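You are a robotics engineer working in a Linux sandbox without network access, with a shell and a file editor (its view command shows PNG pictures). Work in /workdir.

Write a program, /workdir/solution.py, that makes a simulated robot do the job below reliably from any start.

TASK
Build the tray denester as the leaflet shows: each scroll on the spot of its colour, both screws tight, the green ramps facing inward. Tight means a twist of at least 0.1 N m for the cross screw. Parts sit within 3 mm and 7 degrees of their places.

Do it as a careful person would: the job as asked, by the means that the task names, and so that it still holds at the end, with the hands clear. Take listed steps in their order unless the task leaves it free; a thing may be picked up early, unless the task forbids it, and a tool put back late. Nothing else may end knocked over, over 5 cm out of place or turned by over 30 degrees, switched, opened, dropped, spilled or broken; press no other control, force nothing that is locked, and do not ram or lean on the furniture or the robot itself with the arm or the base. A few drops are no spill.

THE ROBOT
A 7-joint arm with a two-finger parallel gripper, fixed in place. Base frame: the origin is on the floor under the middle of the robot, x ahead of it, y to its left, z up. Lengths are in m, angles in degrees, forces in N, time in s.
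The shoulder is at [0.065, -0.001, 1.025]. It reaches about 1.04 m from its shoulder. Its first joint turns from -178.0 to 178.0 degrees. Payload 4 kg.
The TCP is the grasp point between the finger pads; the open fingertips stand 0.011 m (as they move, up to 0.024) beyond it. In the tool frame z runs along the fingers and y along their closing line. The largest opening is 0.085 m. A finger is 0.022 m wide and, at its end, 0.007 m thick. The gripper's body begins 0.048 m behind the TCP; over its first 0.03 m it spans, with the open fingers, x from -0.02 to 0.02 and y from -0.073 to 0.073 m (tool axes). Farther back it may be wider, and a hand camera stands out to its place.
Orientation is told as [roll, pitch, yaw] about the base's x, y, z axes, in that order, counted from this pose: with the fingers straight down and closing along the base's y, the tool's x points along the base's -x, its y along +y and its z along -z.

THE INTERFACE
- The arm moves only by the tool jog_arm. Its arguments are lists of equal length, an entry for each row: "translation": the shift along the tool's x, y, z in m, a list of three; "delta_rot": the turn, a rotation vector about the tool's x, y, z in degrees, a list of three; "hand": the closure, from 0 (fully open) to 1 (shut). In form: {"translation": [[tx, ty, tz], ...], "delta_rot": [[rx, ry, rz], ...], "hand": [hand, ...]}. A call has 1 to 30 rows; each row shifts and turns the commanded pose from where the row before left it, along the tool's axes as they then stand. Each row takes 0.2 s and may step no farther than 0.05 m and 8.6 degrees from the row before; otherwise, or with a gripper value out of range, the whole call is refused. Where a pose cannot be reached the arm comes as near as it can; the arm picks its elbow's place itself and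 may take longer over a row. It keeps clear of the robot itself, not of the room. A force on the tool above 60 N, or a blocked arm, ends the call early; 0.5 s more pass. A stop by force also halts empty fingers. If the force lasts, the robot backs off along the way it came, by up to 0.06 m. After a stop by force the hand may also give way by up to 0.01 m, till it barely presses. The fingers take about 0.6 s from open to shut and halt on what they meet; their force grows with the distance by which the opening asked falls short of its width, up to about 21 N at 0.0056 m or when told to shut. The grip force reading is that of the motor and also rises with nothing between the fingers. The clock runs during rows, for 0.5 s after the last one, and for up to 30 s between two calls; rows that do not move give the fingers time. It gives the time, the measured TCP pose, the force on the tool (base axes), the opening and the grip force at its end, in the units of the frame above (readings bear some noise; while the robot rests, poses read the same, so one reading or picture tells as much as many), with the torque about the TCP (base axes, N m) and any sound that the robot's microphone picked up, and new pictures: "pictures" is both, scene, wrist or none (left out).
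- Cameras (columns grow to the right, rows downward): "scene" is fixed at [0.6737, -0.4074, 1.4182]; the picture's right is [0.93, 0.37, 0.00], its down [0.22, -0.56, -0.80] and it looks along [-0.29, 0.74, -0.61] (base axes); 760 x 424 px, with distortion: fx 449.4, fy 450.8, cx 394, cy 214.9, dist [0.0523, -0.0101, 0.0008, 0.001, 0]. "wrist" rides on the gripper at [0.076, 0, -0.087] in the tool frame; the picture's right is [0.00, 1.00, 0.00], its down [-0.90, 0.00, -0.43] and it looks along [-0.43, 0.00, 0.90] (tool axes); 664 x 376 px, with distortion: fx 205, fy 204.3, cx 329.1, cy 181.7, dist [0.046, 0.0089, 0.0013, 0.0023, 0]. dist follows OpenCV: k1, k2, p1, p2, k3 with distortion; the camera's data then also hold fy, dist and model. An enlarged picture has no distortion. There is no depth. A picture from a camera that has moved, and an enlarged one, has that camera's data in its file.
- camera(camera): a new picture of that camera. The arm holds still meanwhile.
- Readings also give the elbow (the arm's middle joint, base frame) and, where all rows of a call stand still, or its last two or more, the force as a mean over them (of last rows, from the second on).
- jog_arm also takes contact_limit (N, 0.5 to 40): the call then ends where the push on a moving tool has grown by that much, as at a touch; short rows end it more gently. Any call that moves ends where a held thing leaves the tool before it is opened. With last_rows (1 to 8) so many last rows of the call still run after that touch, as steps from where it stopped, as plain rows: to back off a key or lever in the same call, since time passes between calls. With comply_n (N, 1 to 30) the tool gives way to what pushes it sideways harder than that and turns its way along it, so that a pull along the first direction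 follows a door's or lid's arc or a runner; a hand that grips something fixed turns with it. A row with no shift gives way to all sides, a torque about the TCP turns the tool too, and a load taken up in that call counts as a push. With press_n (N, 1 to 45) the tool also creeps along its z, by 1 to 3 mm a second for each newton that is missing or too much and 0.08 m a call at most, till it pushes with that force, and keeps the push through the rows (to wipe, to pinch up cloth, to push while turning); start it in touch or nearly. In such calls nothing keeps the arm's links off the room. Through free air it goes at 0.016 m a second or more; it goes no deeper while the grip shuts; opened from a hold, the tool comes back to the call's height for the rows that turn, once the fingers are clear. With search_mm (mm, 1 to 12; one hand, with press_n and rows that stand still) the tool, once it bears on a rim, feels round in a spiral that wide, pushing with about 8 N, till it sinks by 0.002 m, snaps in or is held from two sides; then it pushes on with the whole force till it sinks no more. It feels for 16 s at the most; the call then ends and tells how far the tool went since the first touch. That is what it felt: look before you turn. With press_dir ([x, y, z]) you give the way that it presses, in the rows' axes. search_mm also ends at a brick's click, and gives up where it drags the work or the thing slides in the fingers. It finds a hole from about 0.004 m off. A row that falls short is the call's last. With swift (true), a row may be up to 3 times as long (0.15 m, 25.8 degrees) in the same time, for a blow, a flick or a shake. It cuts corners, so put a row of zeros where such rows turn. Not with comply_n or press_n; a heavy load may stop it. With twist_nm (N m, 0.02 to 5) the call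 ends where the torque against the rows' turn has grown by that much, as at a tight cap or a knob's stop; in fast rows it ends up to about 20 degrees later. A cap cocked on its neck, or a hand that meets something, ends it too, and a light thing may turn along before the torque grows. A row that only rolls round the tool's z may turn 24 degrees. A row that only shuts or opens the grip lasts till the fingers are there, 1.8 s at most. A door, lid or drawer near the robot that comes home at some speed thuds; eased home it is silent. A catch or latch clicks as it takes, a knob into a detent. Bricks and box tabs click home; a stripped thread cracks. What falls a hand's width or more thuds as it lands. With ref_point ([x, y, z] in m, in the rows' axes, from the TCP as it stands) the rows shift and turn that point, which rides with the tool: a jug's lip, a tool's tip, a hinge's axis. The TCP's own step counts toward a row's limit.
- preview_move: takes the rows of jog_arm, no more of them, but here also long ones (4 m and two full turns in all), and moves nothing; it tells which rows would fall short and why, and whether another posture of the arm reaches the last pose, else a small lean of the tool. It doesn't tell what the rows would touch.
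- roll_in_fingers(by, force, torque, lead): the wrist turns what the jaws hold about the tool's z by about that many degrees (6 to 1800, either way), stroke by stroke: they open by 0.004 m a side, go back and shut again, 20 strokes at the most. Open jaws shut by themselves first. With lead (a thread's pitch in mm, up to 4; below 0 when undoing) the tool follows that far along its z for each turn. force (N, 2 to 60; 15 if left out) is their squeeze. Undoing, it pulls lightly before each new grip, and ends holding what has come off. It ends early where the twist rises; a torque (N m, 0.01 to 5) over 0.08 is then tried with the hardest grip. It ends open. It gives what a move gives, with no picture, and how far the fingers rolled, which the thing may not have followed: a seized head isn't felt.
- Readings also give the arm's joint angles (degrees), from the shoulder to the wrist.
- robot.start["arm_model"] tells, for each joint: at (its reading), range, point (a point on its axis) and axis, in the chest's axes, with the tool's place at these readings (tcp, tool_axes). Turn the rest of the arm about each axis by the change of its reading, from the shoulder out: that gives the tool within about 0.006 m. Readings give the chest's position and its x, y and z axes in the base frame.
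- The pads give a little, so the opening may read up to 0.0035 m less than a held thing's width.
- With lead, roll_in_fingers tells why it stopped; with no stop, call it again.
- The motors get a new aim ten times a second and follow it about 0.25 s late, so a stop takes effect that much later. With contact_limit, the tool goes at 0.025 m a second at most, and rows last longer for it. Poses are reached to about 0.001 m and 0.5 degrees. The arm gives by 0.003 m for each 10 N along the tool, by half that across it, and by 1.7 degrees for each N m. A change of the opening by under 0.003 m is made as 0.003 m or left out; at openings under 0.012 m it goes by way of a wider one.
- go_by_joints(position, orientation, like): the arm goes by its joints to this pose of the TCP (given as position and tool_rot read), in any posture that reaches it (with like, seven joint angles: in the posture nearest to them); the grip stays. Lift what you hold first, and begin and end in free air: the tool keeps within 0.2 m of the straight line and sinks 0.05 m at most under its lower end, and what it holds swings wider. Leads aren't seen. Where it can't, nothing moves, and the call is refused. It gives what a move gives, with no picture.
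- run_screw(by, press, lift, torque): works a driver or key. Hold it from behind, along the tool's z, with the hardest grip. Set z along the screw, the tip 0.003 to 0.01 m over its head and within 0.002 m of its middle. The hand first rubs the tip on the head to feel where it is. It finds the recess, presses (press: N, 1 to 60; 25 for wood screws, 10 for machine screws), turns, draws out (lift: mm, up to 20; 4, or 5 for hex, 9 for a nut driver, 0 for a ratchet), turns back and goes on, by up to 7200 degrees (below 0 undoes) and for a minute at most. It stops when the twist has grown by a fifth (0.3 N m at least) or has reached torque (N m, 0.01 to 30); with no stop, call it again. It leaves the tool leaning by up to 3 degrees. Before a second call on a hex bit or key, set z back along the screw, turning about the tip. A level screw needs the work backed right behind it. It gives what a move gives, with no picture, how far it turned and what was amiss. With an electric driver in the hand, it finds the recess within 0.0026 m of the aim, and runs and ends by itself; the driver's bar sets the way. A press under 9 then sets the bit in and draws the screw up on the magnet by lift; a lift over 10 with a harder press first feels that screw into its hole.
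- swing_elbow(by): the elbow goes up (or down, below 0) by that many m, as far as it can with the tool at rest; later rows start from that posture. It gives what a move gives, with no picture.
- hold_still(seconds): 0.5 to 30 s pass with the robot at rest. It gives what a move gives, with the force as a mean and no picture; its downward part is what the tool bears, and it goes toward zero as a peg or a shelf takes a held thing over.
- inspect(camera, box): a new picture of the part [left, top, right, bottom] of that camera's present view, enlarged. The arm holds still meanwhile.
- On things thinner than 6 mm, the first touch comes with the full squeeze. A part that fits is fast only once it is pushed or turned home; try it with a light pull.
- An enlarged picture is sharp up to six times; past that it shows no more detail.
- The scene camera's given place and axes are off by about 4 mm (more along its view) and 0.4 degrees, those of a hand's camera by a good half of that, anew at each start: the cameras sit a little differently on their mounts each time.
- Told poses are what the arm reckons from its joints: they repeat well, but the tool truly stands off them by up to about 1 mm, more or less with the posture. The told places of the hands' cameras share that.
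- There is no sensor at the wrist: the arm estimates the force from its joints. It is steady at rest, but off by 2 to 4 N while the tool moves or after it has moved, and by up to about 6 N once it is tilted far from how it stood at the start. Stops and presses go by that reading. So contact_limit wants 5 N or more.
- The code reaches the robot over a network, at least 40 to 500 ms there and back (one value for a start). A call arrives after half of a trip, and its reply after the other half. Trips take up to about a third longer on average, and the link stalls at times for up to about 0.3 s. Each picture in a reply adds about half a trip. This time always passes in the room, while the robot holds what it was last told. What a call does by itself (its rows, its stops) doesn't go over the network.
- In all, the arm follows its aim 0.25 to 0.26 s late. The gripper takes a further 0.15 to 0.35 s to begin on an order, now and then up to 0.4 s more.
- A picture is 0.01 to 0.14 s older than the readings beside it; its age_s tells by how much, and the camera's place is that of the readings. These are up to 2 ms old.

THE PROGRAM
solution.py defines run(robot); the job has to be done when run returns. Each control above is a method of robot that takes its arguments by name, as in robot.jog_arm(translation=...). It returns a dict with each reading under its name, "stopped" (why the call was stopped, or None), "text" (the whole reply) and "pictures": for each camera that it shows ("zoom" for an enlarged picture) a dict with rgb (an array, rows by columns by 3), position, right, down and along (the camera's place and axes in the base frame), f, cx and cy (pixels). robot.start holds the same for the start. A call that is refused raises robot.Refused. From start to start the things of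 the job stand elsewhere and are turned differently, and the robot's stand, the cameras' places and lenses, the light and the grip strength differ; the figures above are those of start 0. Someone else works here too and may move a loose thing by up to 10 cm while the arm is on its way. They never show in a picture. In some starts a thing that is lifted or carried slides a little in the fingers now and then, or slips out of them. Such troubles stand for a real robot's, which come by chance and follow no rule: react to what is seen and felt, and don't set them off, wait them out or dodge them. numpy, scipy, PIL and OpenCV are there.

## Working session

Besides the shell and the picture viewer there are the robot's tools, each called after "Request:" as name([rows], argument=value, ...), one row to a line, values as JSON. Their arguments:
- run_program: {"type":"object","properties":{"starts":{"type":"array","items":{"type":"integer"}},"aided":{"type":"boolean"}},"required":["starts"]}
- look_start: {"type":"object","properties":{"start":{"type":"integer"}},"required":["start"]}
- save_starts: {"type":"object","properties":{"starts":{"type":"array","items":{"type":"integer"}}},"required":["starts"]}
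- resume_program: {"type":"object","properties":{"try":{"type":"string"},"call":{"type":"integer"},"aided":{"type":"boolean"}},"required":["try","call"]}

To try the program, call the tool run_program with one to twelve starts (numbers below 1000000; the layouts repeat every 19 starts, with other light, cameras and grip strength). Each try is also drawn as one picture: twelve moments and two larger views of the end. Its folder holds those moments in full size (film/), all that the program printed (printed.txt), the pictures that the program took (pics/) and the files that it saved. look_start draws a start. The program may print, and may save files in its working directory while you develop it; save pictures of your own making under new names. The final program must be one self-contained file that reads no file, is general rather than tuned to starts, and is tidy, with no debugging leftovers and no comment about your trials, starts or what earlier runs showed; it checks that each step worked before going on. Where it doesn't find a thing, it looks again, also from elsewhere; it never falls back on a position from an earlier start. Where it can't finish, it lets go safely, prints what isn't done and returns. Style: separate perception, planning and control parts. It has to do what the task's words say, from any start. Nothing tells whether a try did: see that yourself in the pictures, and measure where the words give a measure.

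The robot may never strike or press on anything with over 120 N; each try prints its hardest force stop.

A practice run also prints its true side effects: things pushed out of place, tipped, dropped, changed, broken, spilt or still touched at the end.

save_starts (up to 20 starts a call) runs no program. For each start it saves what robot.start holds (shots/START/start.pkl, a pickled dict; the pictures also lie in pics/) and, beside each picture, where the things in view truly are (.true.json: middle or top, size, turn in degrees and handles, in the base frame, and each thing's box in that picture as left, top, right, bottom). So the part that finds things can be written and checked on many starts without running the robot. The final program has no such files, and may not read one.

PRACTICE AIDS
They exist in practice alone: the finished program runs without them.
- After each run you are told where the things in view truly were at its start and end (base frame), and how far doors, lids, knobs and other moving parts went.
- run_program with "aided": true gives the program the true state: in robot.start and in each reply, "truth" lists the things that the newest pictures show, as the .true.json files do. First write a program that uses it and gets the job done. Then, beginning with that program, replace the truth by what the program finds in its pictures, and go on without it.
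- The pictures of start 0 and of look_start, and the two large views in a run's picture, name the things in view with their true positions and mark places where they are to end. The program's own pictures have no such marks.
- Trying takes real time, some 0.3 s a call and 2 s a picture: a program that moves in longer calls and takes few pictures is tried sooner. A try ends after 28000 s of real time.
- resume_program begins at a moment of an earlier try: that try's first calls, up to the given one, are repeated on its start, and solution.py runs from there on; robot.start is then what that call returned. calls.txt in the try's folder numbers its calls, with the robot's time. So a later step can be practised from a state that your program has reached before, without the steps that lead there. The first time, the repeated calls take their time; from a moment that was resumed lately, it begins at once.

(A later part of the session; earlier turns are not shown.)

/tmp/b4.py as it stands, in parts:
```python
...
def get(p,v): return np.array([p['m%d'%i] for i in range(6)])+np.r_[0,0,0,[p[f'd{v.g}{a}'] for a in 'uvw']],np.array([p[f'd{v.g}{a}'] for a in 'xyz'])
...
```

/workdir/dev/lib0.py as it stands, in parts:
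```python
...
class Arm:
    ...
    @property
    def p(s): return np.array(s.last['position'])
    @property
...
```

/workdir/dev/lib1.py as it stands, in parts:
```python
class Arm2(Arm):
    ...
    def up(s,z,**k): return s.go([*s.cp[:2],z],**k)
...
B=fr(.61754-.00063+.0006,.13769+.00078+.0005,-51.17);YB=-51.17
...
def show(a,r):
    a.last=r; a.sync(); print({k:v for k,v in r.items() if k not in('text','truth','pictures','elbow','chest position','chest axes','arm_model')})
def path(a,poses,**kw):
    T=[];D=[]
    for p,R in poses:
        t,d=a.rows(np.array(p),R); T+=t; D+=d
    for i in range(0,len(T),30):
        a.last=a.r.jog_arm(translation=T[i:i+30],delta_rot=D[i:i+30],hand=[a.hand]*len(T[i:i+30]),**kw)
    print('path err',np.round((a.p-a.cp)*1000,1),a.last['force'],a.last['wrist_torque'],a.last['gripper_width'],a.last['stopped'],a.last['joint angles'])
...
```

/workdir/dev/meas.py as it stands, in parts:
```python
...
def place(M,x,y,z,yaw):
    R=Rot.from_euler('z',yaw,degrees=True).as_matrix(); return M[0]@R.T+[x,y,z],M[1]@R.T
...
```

View /tmp/m.png

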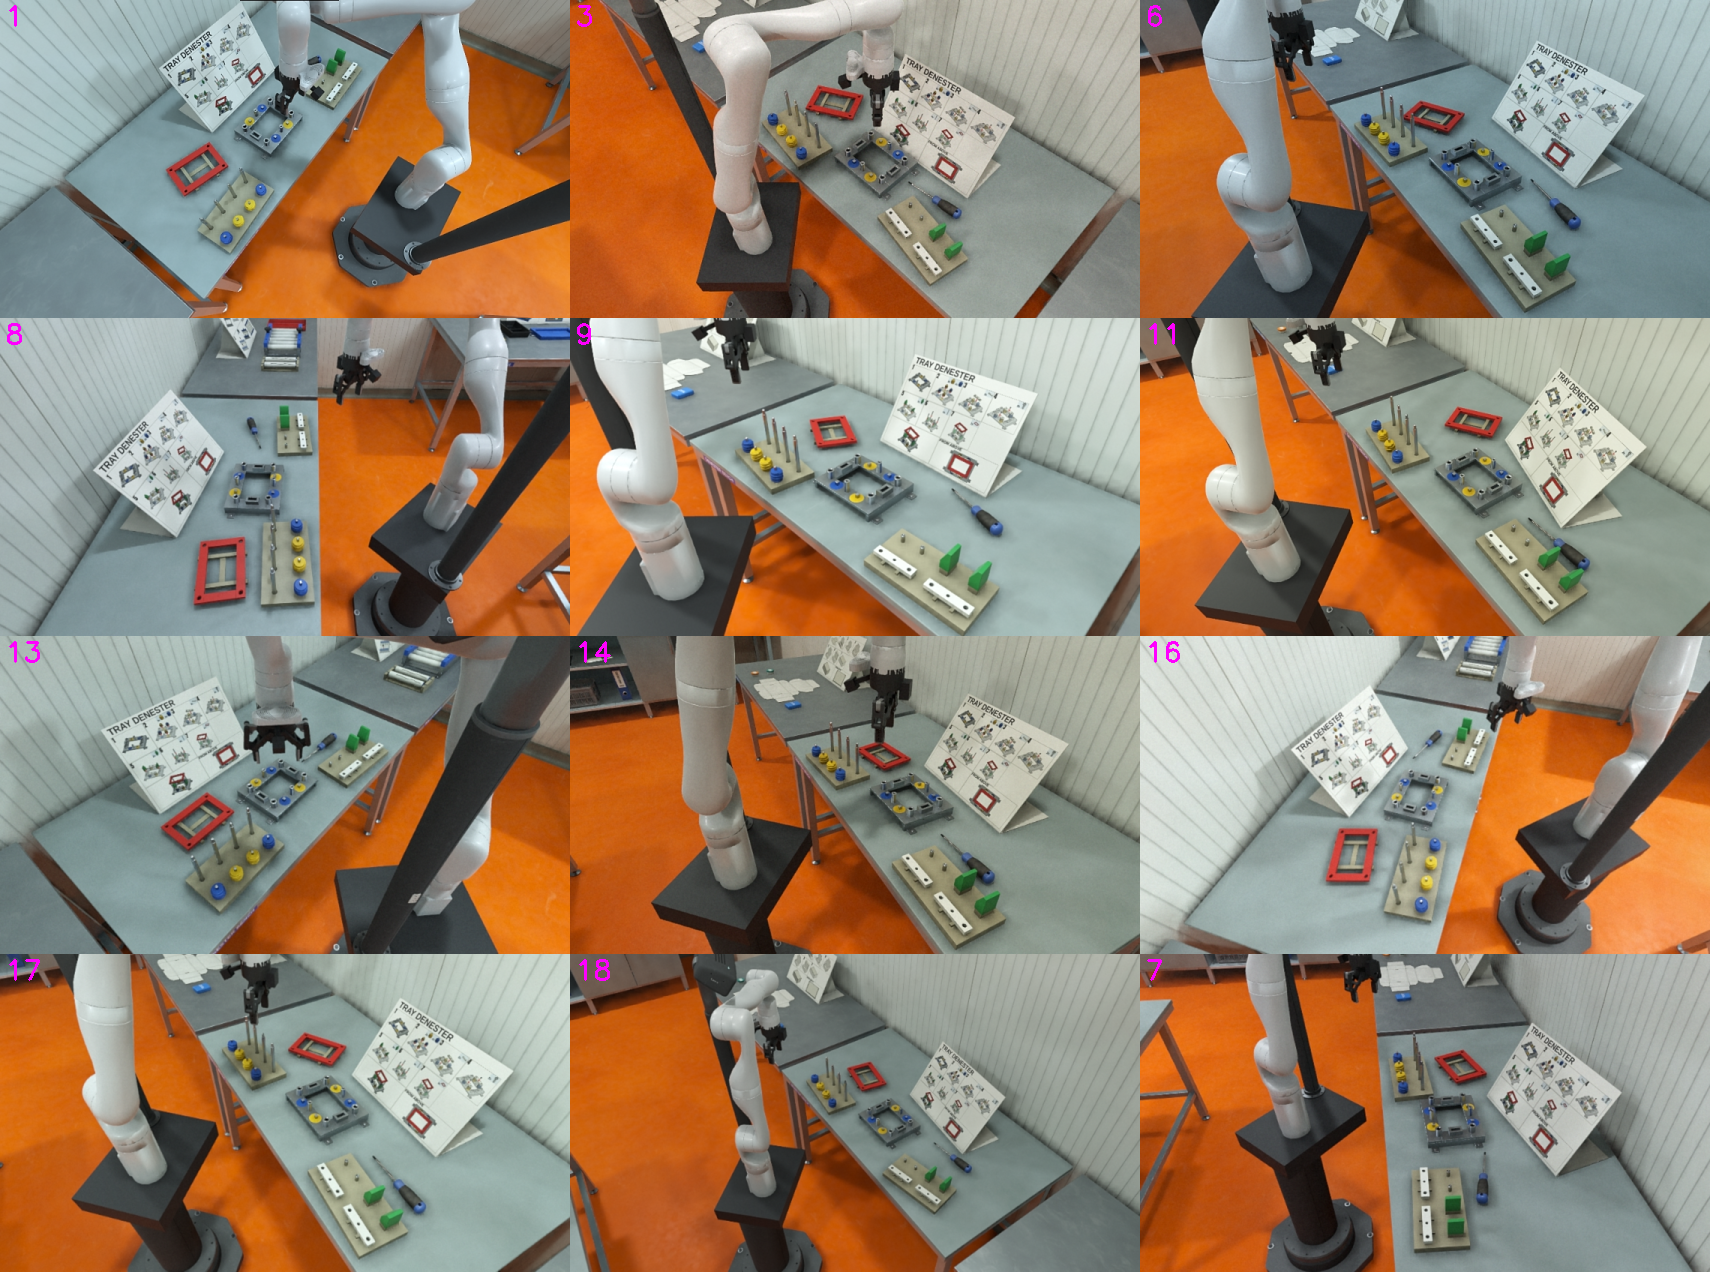

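```bash
mkdir -p /workdir/src; cd /workdir; cat > src/a_geometry.py <<'EOF'
"""Builds the tray denester from the parts on the two boards, in the leaflet's order.

Lengths are in mm and angles in degrees; a pose is a 4 x 4 matrix. The file has five parts:
geometry, the kit's shapes, perception, planning and control, and the job that ties them up.
"""
from dataclasses import dataclass, field
from functools import cached_property
from itertools import combinations, product

import cv2
import numpy as np
from scipy.ndimage import map_coordinates
from scipy.spatial import ConvexHull
from scipy.spatial.transform import Rotation


class Trouble(Exception):
    """A step didn't work out."""


# ======================================================================================
# Geometry
# ======================================================================================

UP = np.array([0.0, 0.0, 1.0])
inverse = np.linalg.inv
length = np.linalg.norm


def rigid(axes, origin):
    pose = np.eye(4)
    pose[:3, :3], pose[:3, 3] = axes, origin
    return pose


def twist(values):
    """The poses for [x, y, z, rotation vector]; takes one such row or many."""
    values = np.asarray(values, float)
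    poses = np.tile(np.eye(4), values.shape[:-1] + (1, 1))
    poses[..., :3, :3] = Rotation.from_rotvec(values[..., 3:], degrees=True).as_matrix()
    poses[..., :3, 3] = values[..., :3]
    return poses


def untwist(pose):
    return np.r_[pose[:3, 3], Rotation.from_matrix(pose[:3, :3]).as_rotvec(degrees=True)]


def at(x=0.0, y=0.0, z=0.0, yaw=0.0):
    return twist([x, y, z, 0, 0, yaw])


def turn(x=0.0, y=0.0, z=0.0):
    return twist([0, 0, 0, x, y, z])


def raised(pose, height):
    return at(z=height) @ pose


def turned_about(point, rotation, pose):
    return at(*point) @ turn(*rotation) @ at(*-np.asarray(point)) @ pose


def carry(pose, points):
    """Points of a pose's frame in the frame outside; many poses give one set each."""
    return points @ np.swapaxes(pose[..., :3, :3], -1, -2) + pose[..., None, :3, 3]


def unit(vectors):
    return vectors / (length(vectors, axis=-1, keepdims=True) + 1e-12)


def yaw_of(pose):
    return np.degrees(np.arctan2(pose[1, 0], pose[0, 0]))


def angle_between(a, b):
    return np.degrees(np.arctan2(length(np.cross(a, b)), np.dot(a, b)))


def wrapped(angle):
    return (angle + 180) % 360 - 180


def span(limit, step):
    """Evenly spaced values from -limit to limit, the smallest first."""
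    count = int(round(limit / step))
    return sorted(np.arange(-count, count + 1) * step, key=abs)


def segment(a, b, spacing):
    """Points along a straight edge, each as [x, y, z, tangent]."""
    a, b = np.asarray(a, float), np.asarray(b, float)
    count = max(1, int(length(b - a) / spacing))
    share = (np.arange(count)[:, None] + 0.5) / count
    return np.c_[a + share * (b - a), np.tile(unit(b - a), (count, 1))]


def circle(x, y, z, radius, spacing=2.0):
    angle = np.linspace(0, 2 * np.pi, max(16, int(6.3 * radius / spacing)), endpoint=False)
    c, s = np.cos(angle), np.sin(angle)
    return np.c_[x + radius * c, y + radius * s, z + 0 * c, -s, c, 0 * c]


def rectangle(x, y, z, half_x, half_y, spacing=4.0):
    corners = [(x + i * half_x, y + j * half_y, z) for i, j in ((-1, -1), (1, -1), (1, 1), (-1, 1))]
    return np.vstack([segment(corners[k - 1], corners[k], spacing) for k in range(4)])


class Block:
    """A convex solid with flat faces."""

    def __init__(self, corners, spacing=3.0):
        corners = np.array(list(corners), float)
        self.planes = np.unique(ConvexHull(corners).equations.round(5), axis=0)
        on = abs(corners @ self.planes[:, :3].T + self.planes[:, 3]) < 0.01
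        self.lines = np.vstack([segment(corners[i], corners[j], spacing)
                                for i, j in combinations(range(len(corners)), 2)
                                if (on[i] & on[j]).sum() > 1])

    def edges(self, eye):
        return self.lines

    def contains(self, points):
        return (points @ self.planes[:, :3].T + self.planes[:, 3]).max(-1) < -0.15


class Lathe:
    """A round solid about z, from (radius, z) pairs going up; `rims` are those that show."""

    def __init__(self, profile, rims, spacing=2.0):
        self.profile, self.spacing = np.array(profile, float), spacing
        self.rims = [circle(0, 0, profile[k][1], profile[k][0], spacing) for k in rims]

    def edges(self, eye):
        found = list(self.rims)
        for (r0, z0), (r1, z1) in zip(self.profile, self.profile[1:]):
            if z1 == z0:
                continue
            cosine = (r0 + (r1 - r0) / (z1 - z0) * (eye[2] - z0)) / (np.hypot(*eye[:2]) + 1e-9)
            for side in (-1, 1) if abs(cosine) < 1 else ():
                angle = np.arctan2(eye[1], eye[0]) + side * np.arccos(cosine)
                c, s = np.cos(angle), np.sin(angle)
                found.append(segment((r0 * c, r0 * s, z0), (r1 * c, r1 * s, z1), self.spacing))
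        return np.vstack(found or [np.zeros((0, 6))])

    def contains(self, points):
        radius, z = self.profile.T
        limit = np.interp(points[..., 2], z, radius, left=0, right=0)
        return np.hypot(points[..., 0], points[..., 1]) < limit - 0.15


class Shape:
    """Solids, and further edges that lie on them."""

    def __init__(self, solids=(), marks=()):
        self.solids, self.marks = solids, list(marks)

    def edges(self, eye):
        return np.vstack([solid.edges(eye) for solid in self.solids] + self.marks)

    def contains(self, points):
        inside = np.zeros(points.shape[:-1], bool)
        for solid in self.solids:
            inside |= solid.contains(points)
        return inside

    @cached_property
    def outline(self):
        """Points all round the shape, to keep the hand clear of."""
        eyes = ((900, 0, 0), (0, 900, 0))
        return np.unique(np.vstack([self.edges(np.array(eye, float))[:, :3] for eye in eyes]), axis=0)


def box(half_x, half_y, z0, z1, spacing=3.0):
    return Block(product((-half_x, half_x), (-half_y, half_y), (z0, z1)), spacing)


EOF
cat > src/c_perception.py <<'EOF'
# ======================================================================================
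# Perception
# ======================================================================================

# Hue (from, to), saturation (from, to), brightness (from, to).
COLOURS = {
    "blue": (200, 250, 0.40, 1.0, 0.10, 1.0),
    "yellow": (34, 66, 0.60, 1.0, 0.20, 1.0),
    "green": (95, 165, 0.40, 1.0, 0.10, 1.0),
    "red": (340, 372, 0.50, 1.0, 0.15, 1.0),
    "tan": (15, 70, 0.17, 0.60, 0.15, 1.0),
    "dark": (0, 360, 0.0, 0.50, 0.0, 0.27),
}


class View:
    """A picture with the place of its camera; `mount` corrects the told place."""

    def __init__(self, picture, mount=np.eye(4), tool=None, opening=0.0):
        axes = np.column_stack([picture[name] for name in ("right", "down", "along")])
        self.told = rigid(Rotation.from_matrix(axes).as_matrix(), 1000 * np.array(picture["position"]))
        self.camera = self.told @ mount
        self.rgb = np.asarray(picture["rgb"], np.float32) / 255
        self.focal = np.array([picture["f"], picture.get("fy", picture["f"])])
        self.middle = np.array([picture["cx"], picture["cy"]])
        self.lens = picture.get("dist")
        self.size = np.array(self.rgb.shape[1::-1])
        self.tool, self.opening = tool, opening

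    def pixels(self, points):
        """Where points, given in the camera's frame, show."""
        depth = np.maximum(points[..., 2], 1e-3)
        a, b = np.clip(points[..., 0] / depth, -5, 5), np.clip(points[..., 1] / depth, -5, 5)
        if self.lens is not None:
            k1, k2, p1, p2, k3 = self.lens
            r = a * a + b * b
            gain = 1 + r * (k1 + r * (max(k2, -k1 / 50) + r * k3)) if False else 1 + r * (k1 + r * (k2 + r * k3))
            gain = np.maximum(gain, 0.7)
            a, b = (a * gain + 2 * p1 * a * b + p2 * (r + 2 * a * a),
                    b * gain + 2 * p2 * a * b + p1 * (r + 2 * b * b))
        return np.stack([a, b], -1) * self.focal + self.middle

    def project(self, points):
        return self.pixels(carry(inverse(self.camera), points))

    def inside(self, pixels, margin=0):
        return ((pixels >= margin) & (pixels <= self.size - 1 - margin)).all(-1)

    @cached_property
    def lab(self):
        lab = cv2.cvtColor(self.rgb, cv2.COLOR_RGB2Lab) * np.float32([1, 1.5, 1.5])
        return cv2.GaussianBlur(lab, (0, 0), 1.0)

    @cached_property
    def slopes(self):
        return [cv2.Sobel(self.lab, -1, *order, scale=0.25) for order in ((1, 0), (0, 1))]

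    @cached_property
    def grain(self):
        """The contrast from which on an edge counts."""
        return max(1.5, 2.5 * float(np.median(length(self.slopes[0], axis=2))))

    @cached_property
    def hsv(self):
        """Hue, saturation and brightness, with the colour cast taken out."""
        rgb = cv2.GaussianBlur(self.rgb, (0, 0), 0.7)
        top, bottom = rgb.max(2), rgb.min(2)
        grey = rgb[(bottom > 0.7 * top) & (top > 0.2) & (top < 0.9)]
        if len(grey) > 1000:
            rgb = rgb / np.median(grey / grey.mean(1, keepdims=True), axis=0)
        return np.moveaxis(cv2.cvtColor(np.clip(rgb, 0, 1), cv2.COLOR_RGB2HSV), -1, 0)

    def mask(self, colour):
        hue, saturation, value = self.hsv
        h0, h1, s0, s1, v0, v1 = COLOURS[colour]
        return np.float32(((hue - h0) % 360 <= h1 - h0) & (saturation >= s0) & (saturation <= s1)
                          & (value >= v0) & (value <= v1))

    def visible_edges(self, shape, relative):
        """The edges that show of a shape whose pose in the camera's frame is `relative`."""
        eye = inverse(relative)[:3, 3]
        edges = shape.edges(eye)
        edges = edges[self.inside(self.pixels(carry(relative, edges[:, :3])), 4)]
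        rays = edges[:, None, :3] + (eye - edges[:, None, :3]) * np.geomspace(0.003, 0.9, 70)[:, None]
        hidden = shape.contains(rays).any(1)
        if self.tool is not None:
            to_tool = inverse(self.tool) @ self.camera @ relative
            hidden |= (finger_gap(carry(to_tool, rays), self.opening) < 0).any(1)
        return edges[~hidden]

    def traces(self, edges, relative):
        """The pixels of edges and the directions across them."""
        here = self.pixels(carry(relative, edges[:, :3]))
        along = unit(self.pixels(carry(relative, edges[:, :3] + 0.1 * edges[:, 3:])) - here)
        return here, along[..., ::-1] * [1, -1]

    def nearest_edges(self, here, across, reach):
        """How far across from each pixel the picture has an edge, and whether it has one."""
        steps = np.arange(-np.ceil(reach) - 1.5, np.ceil(reach) + 1.6, 0.5)
        along = across[:, ::-1] * [1, -1]
        spots = (here[:, None, None] + across[:, None, None] * steps[:, None, None]
                 + along[:, None, None] * np.array([-1.5, 0, 1.5])[:, None])
        profile = np.stack([map_coordinates(self.lab[..., k], [spots[..., 1], spots[..., 0]], order=1,
                                            mode="nearest").mean(2) for k in range(3)], -1)
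        contrast = length(profile[:, 4:] - profile[:, :-4], axis=2)
        before, peak, after, steps = contrast[:, :-2], contrast[:, 1:-1], contrast[:, 2:], steps[3:-3]
        merit = np.sqrt(peak) * np.exp(-(steps / reach) ** 2)
        merit *= (peak >= before) & (peak > after) & (peak > self.grain)
        best = np.arange(len(here)), merit.argmax(1)
        fine = 0.25 * (before - after) / np.minimum(before + after - 2 * peak, -1e-6)
        return (steps + fine)[best], merit[best] > 0

    def scale(self, relative, edges):
        """Pixels to a mm at these edges."""
        return self.focal[0] / np.maximum(carry(relative, edges[:, :3])[:, 2], 20)

    def support(self, shape, pose, slack=0.45):
        """The share of a shape's edges that the picture bears out."""
        relative = inverse(self.camera) @ pose
        edges = self.visible_edges(shape, relative)
        if len(edges) < 12:
            return 0.0
        tolerance = np.maximum(1.0, slack * self.scale(relative, edges))
        here, across = self.traces(edges, relative)
        offset, found = self.nearest_edges(here, across, tolerance.mean() + 0.5)
        slope_x, slope_y = (cv2.remap(s, np.float32(here + across * offset[:, None])[None], None, cv2.INTER_LINEAR)[0]
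                            for s in self.slopes)
        crosswise = length(slope_x * across[:, :1] + slope_y * across[:, 1:], axis=1)
        lengthwise = length(slope_x * across[:, 1:] - slope_y * across[:, :1], axis=1)
        return float(np.mean(found & (abs(offset) < tolerance) & (crosswise > 1.7 * lengthwise)))

    def rank(self, shape, pose, trials, blur):
        """The poses among `trials`, all near `pose`, by how well their edges meet the picture's."""
        relative = inverse(self.camera) @ pose
        edges = self.visible_edges(shape, relative)
        if len(edges) < 12:
            return trials
        edges = edges[::1 + len(edges) // 160]
        gx, gy = self.slopes
        xx, yy, xy = (gx * gx).sum(2), (gy * gy).sum(2), (gx * gy).sum(2)
        weight = 1 / (xx + yy + (2 * self.grain) ** 2)
        bias = cv2.GaussianBlur(np.dstack([(xx - yy) * weight, 2 * xy * weight]), (0, 0),
                                max(0.7, blur * np.median(self.scale(relative, edges))))
        scores = []
        for batch in np.array_split(trials, 1 + len(trials) // 2000):
            here, across = self.traces(edges, inverse(self.camera) @ batch)
            found = cv2.remap(bias, np.float32(here), None, cv2.INTER_LINEAR)
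            nx, ny = across[..., 0], across[..., 1]
            scores.append((found[..., 0] * (nx * nx - ny * ny) + found[..., 1] * 2 * nx * ny).mean(1))
        return trials[np.argsort(-np.concatenate(scores))]


def adjust(views, shape, relatives, spread, reaches):
    """Fits values so that a shape's edges meet those of the views.

    `relatives(values)` gives the shape's pose in each camera's frame, `spread` how far each value
    may be from zero, and `reaches` how far (mm) edges are looked for in each round.
    """
    spread = np.maximum(spread, 1e-4)
    values = np.zeros(len(spread))
    for reach in reaches:
        matches = []
        for view, relative in zip(views, relatives(values)):
            edges = view.visible_edges(shape, relative)
            if len(edges) < 12:
                return values
            scale = view.scale(relative, edges)
            here, across = view.traces(edges, relative)
            offset, found = view.nearest_edges(here, across, max(1.5, reach * np.median(scale)))
            matches.append((edges[found, :3], (here + across * offset[:, None])[found],
                            (across / scale[:, None])[found]))

        def misfit(trial):
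            return np.concatenate([((view.pixels(carry(relative, points)) - target) * across).sum(1)
                                   for view, relative, (points, target, across)
                                   in zip(views, relatives(trial), matches)])

        error = misfit(values)
        slope = np.column_stack([(misfit(values + 0.01 * step) - error) / 0.01 for step in np.eye(len(values))])
        change = np.zeros(len(values))
        for _ in range(6):
            weight = 1 / (1 + ((error + slope @ change) / (0.3 * reach)) ** 2) / 0.5 ** 2
            change = -np.linalg.solve(slope.T * weight @ slope + np.diag(spread ** -2),
                                      slope.T * weight @ error + values / spread ** 2)
        values += change
    return values


def fit(view, shape, guess, spread, search=(), frame=None):
    """The pose near `guess` at which a shape meets the picture, and the support for it.

    `spread` and `search` are shifts and turns along the axes of `frame` (the shape's own if left
    out): how freely the fit may move, and the values that are tried first.
    """
    frame = guess if frame is None else frame
    own = inverse(frame) @ guess
    starts = [frame]
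    if len(search):
        step = max(1.0, min(np.diff(np.unique(search[0])), default=1.0))
        ranked = view.rank(shape, guess, frame @ twist(list(product(*search))) @ own, 0.5 * step)
        probe, starts = shape.outline[::1 + len(shape.outline) // 12], []
        for trial in ranked[:300]:
            if len(starts) < 3 and all(length(carry(trial, probe) - carry(start @ own, probe), axis=1).max() > 2.5 * step
                                       for start in starts):
                starts.append(trial @ inverse(own))
    results = []
    for start in starts:
        seen = inverse(view.camera) @ start
        values = adjust([view], shape, lambda v: [seen @ twist(v) @ own], spread, (2.0, 1.2, 0.8, 0.6))
        pose = start @ twist(values) @ own
        results.append((pose, view.support(shape, pose)))
    return max(results, key=lambda result: result[1])


def spot(view, pattern, around, radius, yaws, cell=3.0):
    """The likeliest places of a colour pattern on the level of the pose `around`, with scores.

    A pattern lists (colour, height, patches); a patch is (x, y, half length, half width, weight).
    """
    extent = max(np.hypot(abs(x) + a, abs(y) + b) for *_, patches in pattern for x, y, a, b, _ in patches)
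    near = np.arange(-np.ceil(extent / cell), np.ceil(extent / cell) + 1) * cell
    wide = np.arange(-np.ceil((radius + extent) / cell), np.ceil((radius + extent) / cell) + 1) * cell
    ground = np.stack(np.meshgrid(wide, wide, [0.0]), -1)[:, :, 0] + around[:3, 3]
    layers = [cv2.remap(view.mask(colour), np.float32(view.project(ground + height * UP)), None, cv2.INTER_LINEAR)
              for colour, height, _ in pattern]
    grid = np.stack(np.meshgrid(near, near, [0.0]), -1)[:, :, 0]
    best, best_yaw = np.zeros(ground.shape[:2]), np.zeros(ground.shape[:2])
    for yaw in yaws:
        local, score = carry(at(yaw=-yaw), grid), 1.0
        for layer, (_, _, patches) in zip(layers, pattern):
            kernel = 0.0
            for x, y, a, b, weight in patches:
                cover = np.clip((np.array([a, b]) - abs(local[..., :2] - (x, y))) / cell + 0.5, 0, 1).prod(-1)
                kernel = kernel + weight * cover / cover.sum()
            response = cv2.filter2D(layer, -1, np.float32(kernel), borderType=cv2.BORDER_CONSTANT)
            score = score * np.maximum(response, 0) ** (1 / len(pattern))
        best_yaw[score > best] = yaw
        best = np.maximum(best, score)
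    best[length(ground - around[:3, 3], axis=2) > radius] = 0
    found = []
    while len(found) < 3 and best.max() > 0.2:
        k = np.unravel_index(best.argmax(), best.shape)
        found.append((at(*ground[k], best_yaw[k]), best[k]))
        best[length(ground - ground[k], axis=2) < 0.6 * extent] = 0
    return found


EOF
python - <<'EOF'
import re
s=open('/workdir/src/c_perception.py').read()
s=s.replace("""            gain = 1 + r * (k1 + r * (max(k2, -k1 / 50) + r * k3)) if False else 1 + r * (k1 + r * (k2 + r * k3))
            gain = np.maximum(gain, 0.7)
""","""            gain = np.maximum(1 + r * (k1 + r * (k2 + r * k3)), 0.7)
""")
open('/workdir/src/c_perception.py','w').write(s)
EOF
cat /tmp/b4.py; python - <<'EOF'
import pickle
for r in ('005','006','010','016'):
    L=pickle.load(open(f'/workdir/runs/{r}_start0/log.pkl','rb')); print(r,[(i,e['name']) for i,e in enumerate(L)])
EOF
```

```text
import sys; sys.path.insert(0,'/workdir/dev')
from meas import *
L=pickle.load(open('/workdir/runs/003_start0/log.pkl','rb'))
par=pickle.load(open('/tmp/par.pkl','rb'))
S=[(i,j) for i in(-1,1) for j in(-1,1)];U=[-1.5,-.5,.5,1.5]
vs=[V(e) for e in L if 'dist' not in e['pic']]
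par={k:v for k,v in par.items() if k[0]!='d'}
par.update(ax=.2030,ay=.5609,ayaw=-44.82,bx=.6180,by=.1385,byaw=-51.3,fx=.3206,fy=.6815,fyaw=-53.68,su=.0652,az=.8058,bz=.775,bs=.068,bk=.0393,br=.00457,fz=.751,fa=.0809,fb=.0546,fr=.0047,pr=.0025,ux=.079,uy=.0533,uz=.0241,ur=.01064,px=.0394,py=.063,pz=.0112,ph=.00464,oz=.0337,orr=.0074)
def model(p):
    return {'base':place(cat([circ(i*p['sx'],j*p['sy'],0,p['r']) for i,j in S]+[circ(i*p['ux'],j*p['uy'],p['uz'],p['ur'],20) for i,j in S]+[rect(i*p['sx'],j*p['py'],p['pz'],p['ph'],p['ph'],4) for i,j in S]+[circ(0,j*p['py'],p['oz'],p['orr'],20) for j in(-1,1)]),p['x'],p['y'],p['z'],p['yaw']),
    'A':place(cat([circ(p['su']*k,-.035,0,p['pr'],24) for k in U]),p['ax'],p['ay'],p['az'],p['ayaw']),
    'B':place(cat([circ(i*p['bs']+k*p['bk'],-.0342,-0.0,p['br']) for i,k in S]+[line((i*p['bs']-.05,-.0342+k*.011,0),(i*p['bs']+.05,-.0342+k*.011,0)) for i,k in S]),p['bx'],p['by'],p['bz'],p['byaw']),
    'F':place(cat([circ(i*p['fa'],j*p['fb'],0,p['fr'],24) for i,j in S]),p['fx'],p['fy'],p['fz'],p['fyaw'])}
groups={}
for v in vs: v.g=groups.setdefault(tuple(np.round(v.c,3)),len(groups))
print(len(groups))
for g in range(len(groups)):
    for a in 'xyzuvw': par[f'd{g}{a}']=0.
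def get(p,v): return np.array([p['m%d'%i] for i in range(6)])+np.r_[0,0,0,[p[f'd{v.g}{a}'] for a in 'uvw']],np.array([p[f'd{v.g}{a}'] for a in 'xyz'])
free=list(par)
M=model(par);obs=[]
for v in vs:
    P,T=M[v.e['name']]
    uv=v.proj(P,*get(par,v)); t=v.proj(P+T*1e-4,*get(par,v))-uv; t/=np.linalg.norm(t,axis=1)[:,None]; n=np.c_[t[:,1],-t[:,0]]
    sc=v.f/np.linalg.norm(P.mean(0)-v.c)
    off,ok=v.edges(uv,n,max(2,int(.0008*sc))); obs.append((ok,(uv+n*off[:,None])[ok],n[ok],sc))
for prior in (0,1):
  def res(x):
    p=dict(par); p.update(zip(free,x)); M=model(p)
    r=np.concatenate([np.sum((v.proj(M[v.e['name']][0][ok],*get(p,v))-q)*n,1)/sc/1e-4 for v,(ok,q,n,sc) in zip(vs,obs)])
    r=np.sign(r)*np.sqrt(np.log1p(r**2))
    pr=[p[k]/(0.0004 if k[-1] in 'xyz' else 0.001)*3 for k in free if k[0]=='d']+[p['m%d'%i]/0.003*3 for i in range(6)]
    pr+=[prior*30*(p['su']-.066)/.0002,prior*30*(p['bs']-.069)/.0002,prior*10*(p['az']-.808)/.0005,prior*10*(p['bz']-.777)/.0005,prior*10*(p['fz']-.761)/.0005]
    return np.r_[r,pr]
  o=least_squares(res,[par[k] for k in free],x_scale=[0.2 if 'yaw' in k else 0.001 for k in free],max_nfev=30)
  par.update(zip(free,o.x)); print(o.cost,np.median(abs(o.fun)))
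  print({k:round(float(par[k])*(1 if 'yaw' in k else 1000),2) for k in free if k[0]!='d'})
  print(np.round([[par[f'd{g}{a}']*1000 for a in 'xyzuvw'] for g in range(len(groups))],2).tolist())
pickle.dump(par,open('/tmp/par4.pkl','wb'))
005 [(0, 'scroll_pre'), (1, 'scroll_held'), (2, 'scroll_over'), (3, 'scroll_in'), (4, 'scroll_done'), (5, 'scroll_pre'), (6, 'scroll_held'), (7, 'scroll_over'), (8, 'scroll_in'), (9, 'scroll_done'), (10, 'scroll_pre'), (11, 'scroll_held'), (12, 'scroll_over'), (13, 'scroll_in'), (14, 'scroll_done'), (15, 'scroll_pre'), (16, 'scroll_held'), (17, 'scroll_over'), (18, 'scroll_in'), (19, 'scroll_done'), (20, 'bar_pre'), (21, 'bar_held'), (22, 'bar_over'), (23, 'bar_in'), (24, 'bar_done'), (25, 'bar_pre'), (26, 'bar_held'), (27, 'bar_over'), (28, 'bar_in'), (29, 'bar_done'), (30, 'screw'), (31, 'screw')]
006 [(0, 'pre'), (1, 'grip'), (2, 'held'), (3, 'over'), (4, 'in'), (5, 'rolled'), (6, 'rolled')]
010 [(0, 'drv'), (1, 'drv'), (2, 'drv'), (3, 'drv'), (4, 'drv'), (5, 'drv'), (6, 'drv'), (7, 'drv'), (8, 'drv')]
016 [(0, 'mid'), (1, 'mid'), (2, 'mid'), (3, 'back'), (4, 'down'), (5, 'free'), (6, 'guide'), (7, 'held'), (8, 'held'), (9, 'held'), (10, 'held'), (11, 'hole')]
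```

```bash
cd /workdir; python - <<'EOF'
import pickle,cv2,numpy as np
print({k:round(float(v)*(1 if 'yaw' in k else 1000),2) for k,v in pickle.load(open('/tmp/par4.pkl','rb')).items() if k[0]!='d'})
ims=[]
for r,i in (('005',0),('005',2),('005',22),('005',29),('006',0),('006',2),('006',3),('006',5)):
    L=pickle.load(open(f'/workdir/runs/{r}_start0/log.pkl','rb')); ims.append(L[i]['pic']['rgb'][...,::-1][:376,:664])
cv2.imwrite('/tmp/m.png',np.vstack([np.hstack(ims[i:i+2]) for i in range(0,8,2)]))
EOF
```

```text
{'x': 492.37, 'y': 434.09, 'z': 770.1, 'yaw': -45.23, 'sx': 40.04, 'sy': 67.27, 'r': 19.39, 'm0': 3.16, 'm1': 0.49, 'm2': -6.79, 'm3': -7.69, 'm4': 0.57, 'm5': 0.01, 'ax': 202.57, 'ay': 560.65, 'ayaw': -44.89, 'bx': 617.54, 'by': 137.69, 'byaw': -51.17, 'fx': 320.67, 'fy': 681.3, 'fyaw': -53.65, 'su': 66.0, 'az': 808.06, 'bz': 776.9, 'bs': 68.99, 'bk': 39.99, 'br': 4.55, 'fz': 761.0, 'fa': 79.72, 'fb': 53.83, 'fr': 4.74, 'pr': 2.55, 'ux': 80.38, 'uy': 54.24, 'uz': 24.34, 'ur': 10.83, 'px': -1869103023781.13, 'py': 64.05, 'pz': 11.36, 'ph': 4.74, 'oz': 34.17, 'orr': 7.53}
```

View /tmp/m.png

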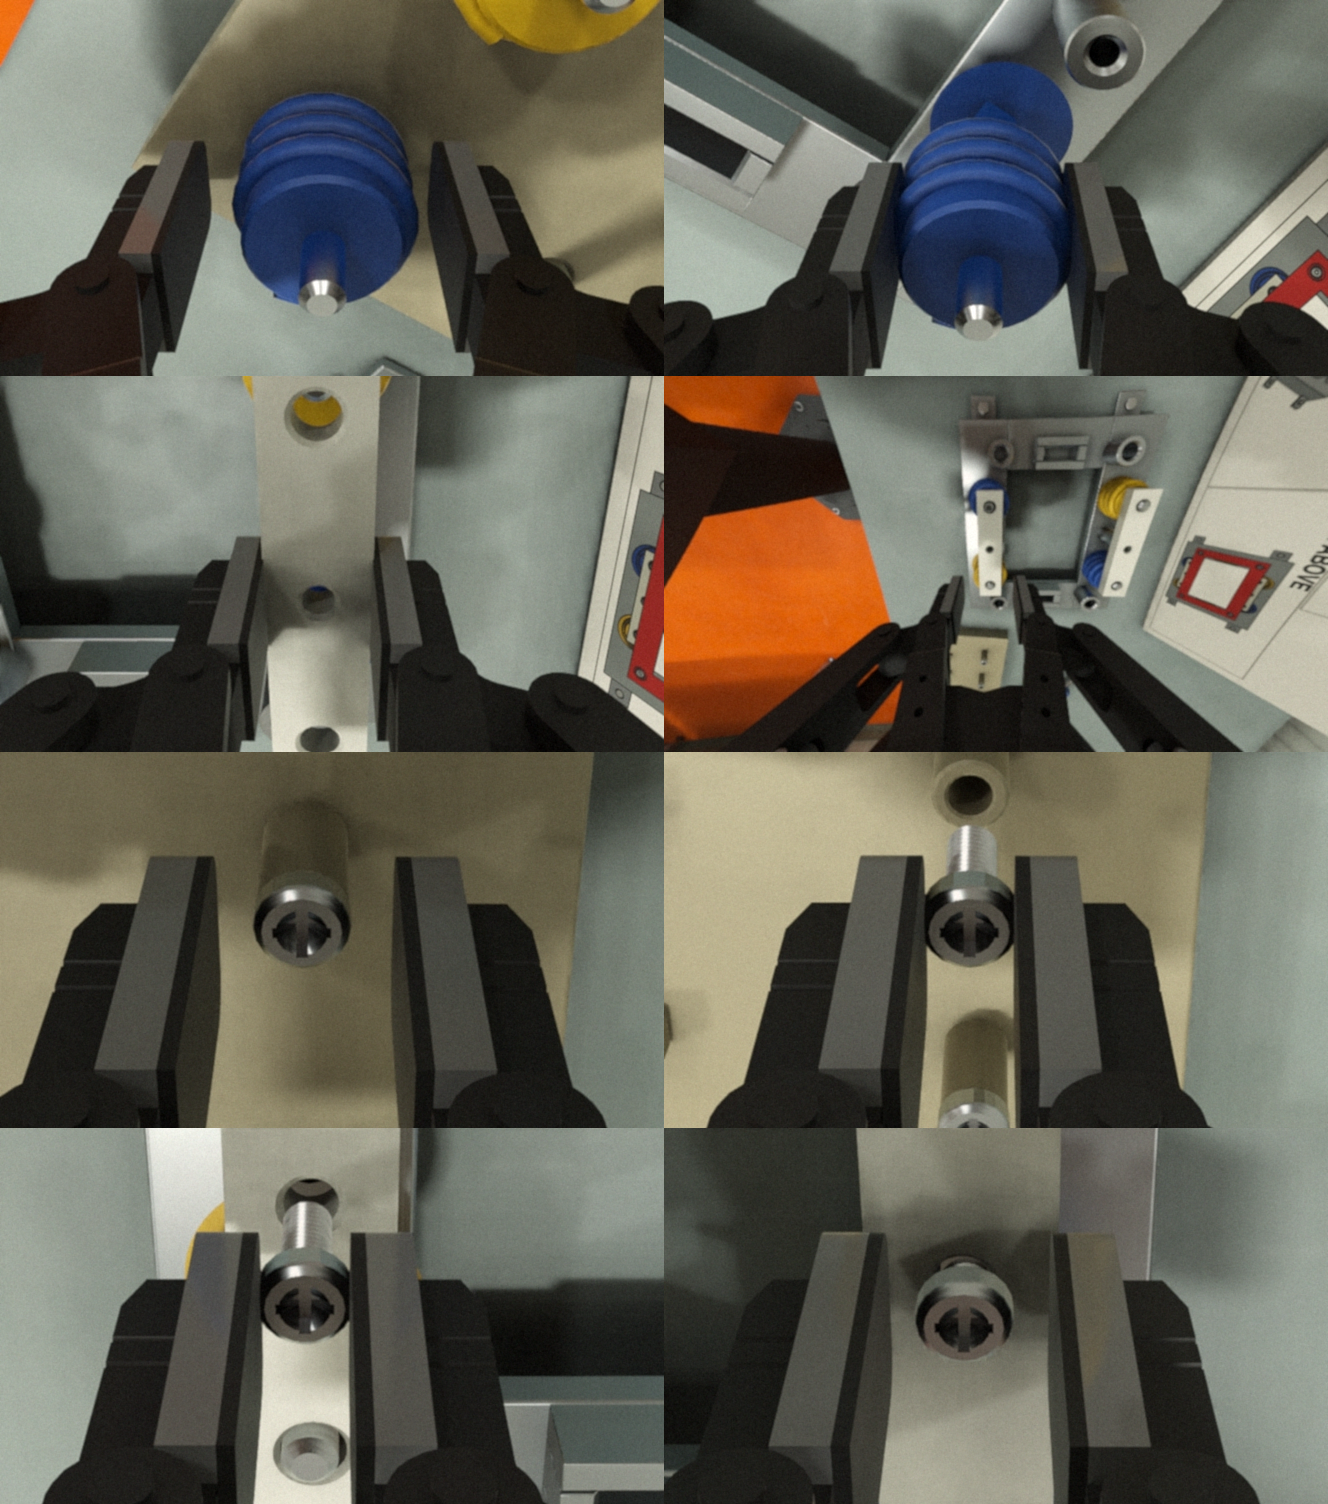

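```bash
cd /workdir; cat > src/b_kit.py <<'EOF'
# ======================================================================================
# The kit and the hand: shapes and places
# ======================================================================================

CORNERS = list(product((-1, 1), (-1, 1)))

# The base's frame lies in the middle of its plate's top, with x along the bench.
PLATE_HEIGHT = 30.0
POST_HEIGHT = 35.0
BASE = Shape(marks=[circle(40 * i, 67.3 * j, 0.1, 19.4, 3) for i, j in CORNERS]
             + [circle(80.2 * i, 54.1 * j, 24.6, 10.8) for i, j in CORNERS]
             + [rectangle(40 * i, 64 * j, 11.5, 4.75, 4.75, 3) for i, j in CORNERS]
             + [circle(0, 64 * j, POST_HEIGHT, 7.5) for j in (-1, 1)]
             + [rectangle(80 * i, 0, 15, 5.5, 14.3, 3) for i in (-1, 1)]
             + [rectangle(0, 0, 0, 67.3, 47, 6)])

# Every other frame lies in the middle of the thing's underside.
BOARD = Shape([box(130, 70, 0, 20, 6)])
SCROLL = Shape([Lathe([(15.3, 0), (15.3, 34)], [1]),
                Lathe([(4, 34), (4, 46.5), (2.5, 48)], [1, 2], 1.0)])
BAR = Shape([box(53, 11, 0, 10)],
            [circle(x, 0, 9.2, r, 1.2) for x, r in ((-40, 4.55), (0, 3.4), (40, 4.55))])
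SCREW = Shape([Lathe([(3, 0), (3, 16)], [0], 0.8),
               Lathe([(5.25, 16), (5.25, 18.5), (4.3, 20)], [0, 2], 0.8)])
GUIDE = Shape([Block([(x, y, z) for y in (-20, 20) for x, z in ((12, 13), (12, 66), (4, 66), (-12, 41), (-12, 13))], 2),
               box(5, 14, 0, 13)])
ROD = Shape([Lathe([(6, 0), (6, 126)], [0, 1], 2.5),
             Lathe([(4, 126), (4, 137.5), (1.8, 141)], [1, 2], 1.0)])
FRAME = Shape(marks=[rectangle(0, 0, 10, 94, 66), rectangle(0, 0, 10, 72, 41.8)]
              + [circle(80 * i, 54 * j, 9, 4.75, 1.5) for i, j in CORNERS])
DRIVER = Shape([Lathe([(1, 0), (3, 4.5), (3, 100)], [1], 1.5),
                Lathe([(8, 100), (12.5, 104), (12.5, 110), (11, 120), (15, 140), (16, 158), (15, 185), (13, 198), (7, 204)], [], 2.5)])

FINGERTIP = 24.0


def finger_gap(points, opening):
    """How far points in the tool's frame are from the fingers and the gripper; inside is below 0."""
    x, y, z = abs(points[..., 0]), abs(points[..., 1]), points[..., 2]
    knuckle, half = 61 + opening / 7, opening / 2
    outer = np.interp(z, [-60, -48, -15, 14, 23], [knuckle, knuckle, half + 27, half + 13, half + 7])
    inner = np.where(z > -48, half, -99)
    return np.max([x - np.interp(z, [-48, -15, -14], [20, 18, 11]), y - outer, inner - y, z - 23, -78 - z], axis=0)


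EOF
cat > dev/dbg.py <<'EOF'
import sys,pickle,glob,cv2,numpy as np
def lib(parts='abc'):
    g={}; src=''.join(open(f).read() for f in sorted(glob.glob('/workdir/src/*.py')) if f.split('/')[-1][0] in parts)
    open('/tmp/_lib.py','w').write(src); sys.path.insert(0,'/tmp'); sys.modules.pop('_lib',None); import _lib; return _lib
def overlay(S,view,items,label='',k=1):
    im=np.ascontiguousarray((view.rgb[...,::-1]*255).astype(np.uint8))
    if k!=1: im=cv2.resize(im,None,fx=k,fy=k,interpolation=cv2.INTER_CUBIC)
    for (shape,pose),col in zip(items,[(255,0,255),(0,255,255),(255,255,0)]*9):
        rel=S.inverse(view.camera)@pose; e=view.visible_edges(shape,rel)
        for u in view.pixels(S.carry(rel,e[:,:3])): cv2.circle(im,tuple(int(((a+.5)*k-.5)*16) for a in u),12,col,-1,cv2.LINE_AA,4)
    cv2.putText(im,label,(5,20),0,0.55,(0,255,0),2); return im
def sheet(ims,cols=2,fn='/tmp/m.png',size=(664,376)):
    ims=[i if i.shape[1::-1]==size else cv2.resize(i,size,interpolation=cv2.INTER_AREA) for i in ims]
    while len(ims)%cols: ims.append(ims[0]*0)
    cv2.imwrite(fn,np.vstack([np.hstack(ims[i:i+cols]) for i in range(0,len(ims),cols)]))
EOF
cat > /tmp/t1.py <<'EOF'
import sys; sys.path.insert(0,'/workdir/dev')
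from dbg import *
S=lib(); from _lib import *
import time
M=twist([3.16,.49,-6.79,*np.degrees([-7.69e-3,.57e-3,0])])
LOG={}
def V(r,i,w=85):
    if r not in LOG: LOG[r]=pickle.load(open(f'/workdir/runs/{r}_start0/log.pkl','rb'))
    e=LOG[r][i]; return View(e['pic'],M,rigid(e['pose'][1],e['pose'][0]*1000),w)
A=at(202.57,560.65,740,-44.89); B=at(618.0,138.5,740,-51.17); BS=at(492.37,434.09,770.1,-45.23); F=at(320.67,681.3,752,-53.65)
def held(v,T0,P): return v.tool@inverse(T0)@P
if __name__=='__main__':
  ims=[]
  def go(v,sh,g,spread=(2,2,1,.01,.01,1),name=''):
    t=time.time(); p,s=fit(v,sh,g,spread); print(name,np.round(untwist(inverse(g)@p),2),round(s,2),round(time.time()-t,2))
    ims.append(overlay(S,v,[(sh,p)],name+' %.2f'%s))
  go(V('003',26),SCROLL,A@at(99,-35,20),name='scroll')
  go(V('005',0,48),SCROLL,A@at(99,-35,20),name='scroll pre')
  go(V('006',0,20),SCREW,B@at(-99,35,21),name='screw pre')
  go(V('006',2,10.4),SCREW,held(V('006',2),V('006',1).tool,B@at(-99,35,21)),name='screw held')
  go(V('003',43),GUIDE,B@at(25,35,22),name='guide')
  go(V('017',3,56),GUIDE,B@at(25,35,22),name='guide pre')
  go(V('017',8,30),ROD,A@at(99,35,3),name='rod')
  go(V('003',41),BAR,B@at(69,-35,27),name='bar')
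  sheet(ims)
EOF
python /tmp/t1.py
```

```text
scroll [-0.3  0.1  0.2 -0.   0.  -0. ] 0.77 0.12
scroll pre [-0.33  0.15  0.74 -0.    0.   -0.  ] 0.63 0.04
screw pre [-1.33 -0.46  0.33  0.   -0.   -0.  ] 0.59 0.03
screw held [-1.42 -0.21  0.08 -0.   -0.   -0.  ] 0.86 0.03
guide [ 0.14 -0.15 -1.21 -0.   -0.    0.81] 0.64 0.04
guide pre [ 1.34 -0.32 -1.53 -0.   -0.   -0.1 ] 0.83 0.05
rod [ 0.8   0.55 -0.4  -0.   -0.    0.  ] 0.76 0.03
bar [-0.12  0.02  0.66 -0.    0.   -0.  ] 0.91 0.03
```

View /tmp/m.png

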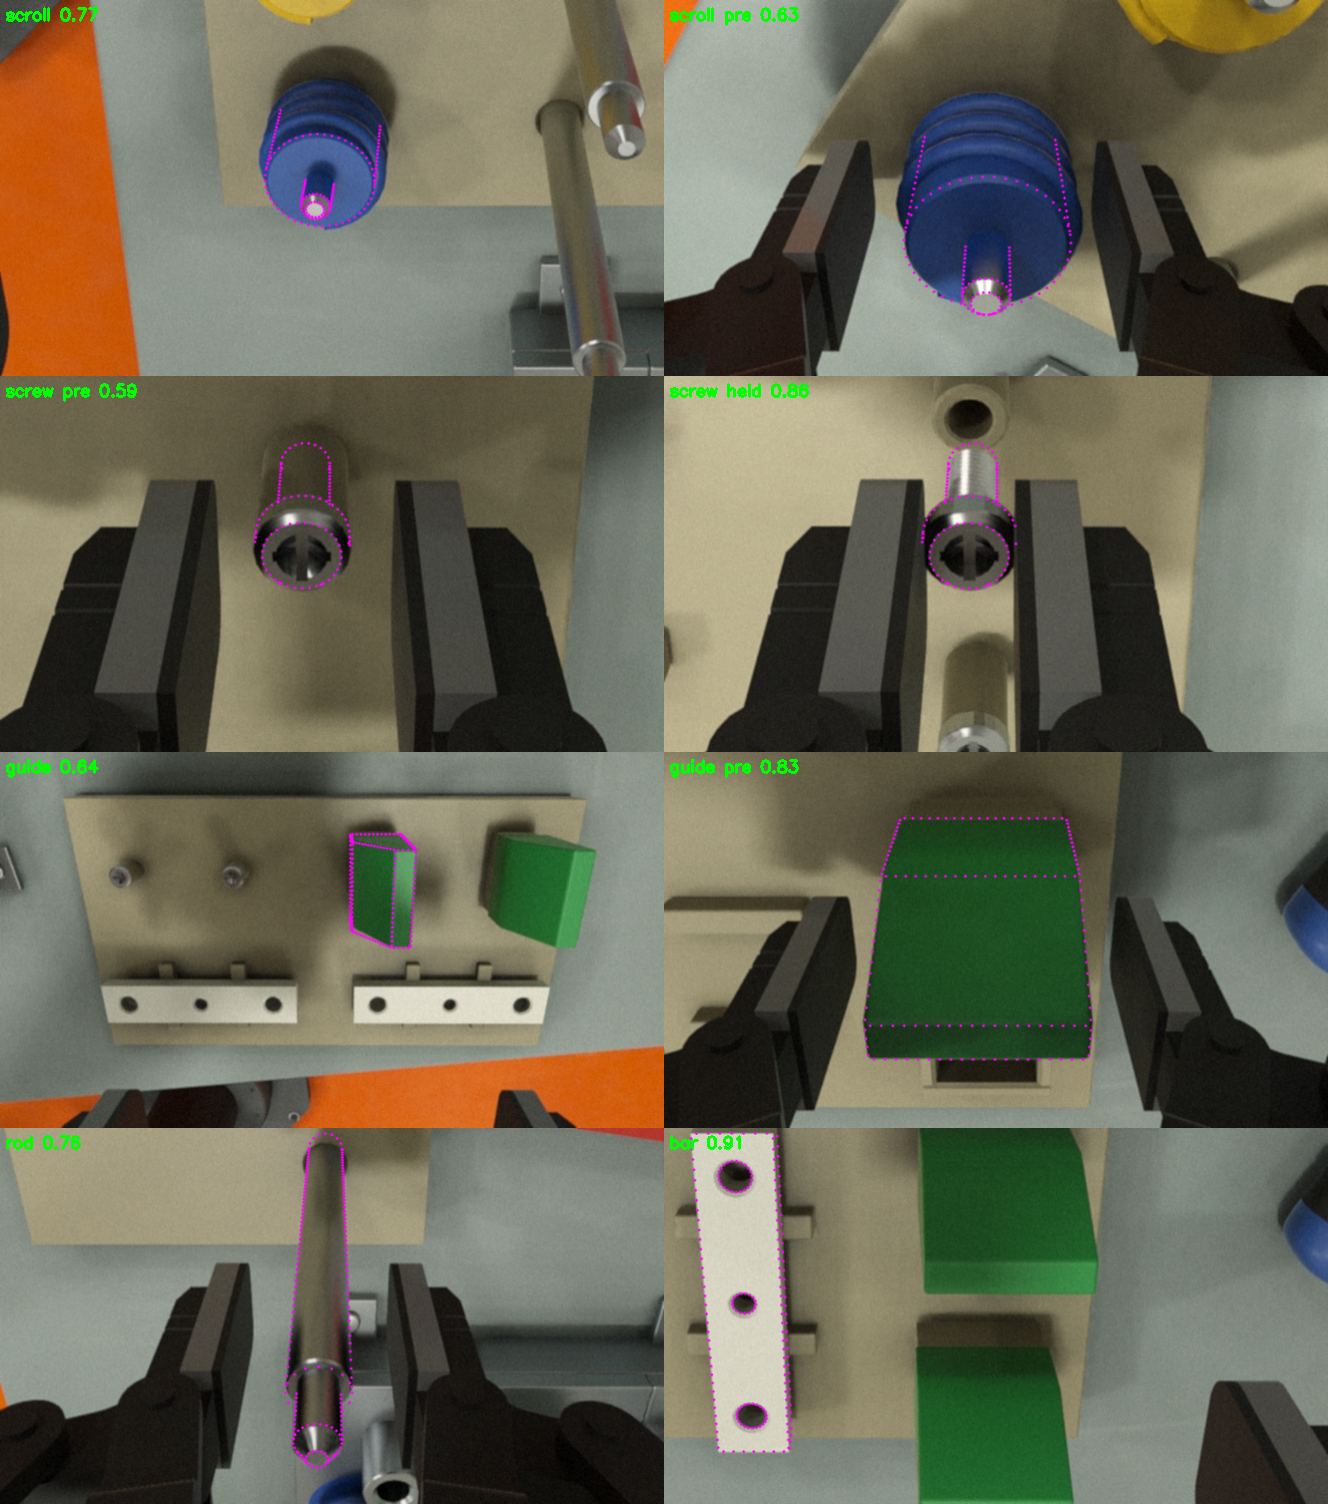

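```bash
cd /workdir; python - <<'EOF'
import pickle,cv2,numpy as np
G=lambda r,i:pickle.load(open(f'/workdir/runs/{r}_start0/log.pkl','rb'))[i]['pic']['rgb'][...,::-1]
a=cv2.resize(G('013',13)[200:424,200:760],None,fx=2.37,fy=2.37,interpolation=cv2.INTER_CUBIC)[:,:1328]
a=np.pad(a,((0,0),(0,1328-a.shape[1]),(0,0)))
b=np.hstack([G('005',7),G('005',12)])
c=np.hstack([cv2.resize(G('013',10),(664,376)),G('013',11)])
cv2.imwrite('/tmp/m.png',np.vstack([a,b,c]))
EOF
```

```text
Traceback (most recent call last):
  File "<stdin>", line 6, in <module>
ValueError: all the input array dimensions except for the concatenation axis must match exactly, but along dimension 0, the array at index 0 has size 376 and the array at index 1 has size 377
```

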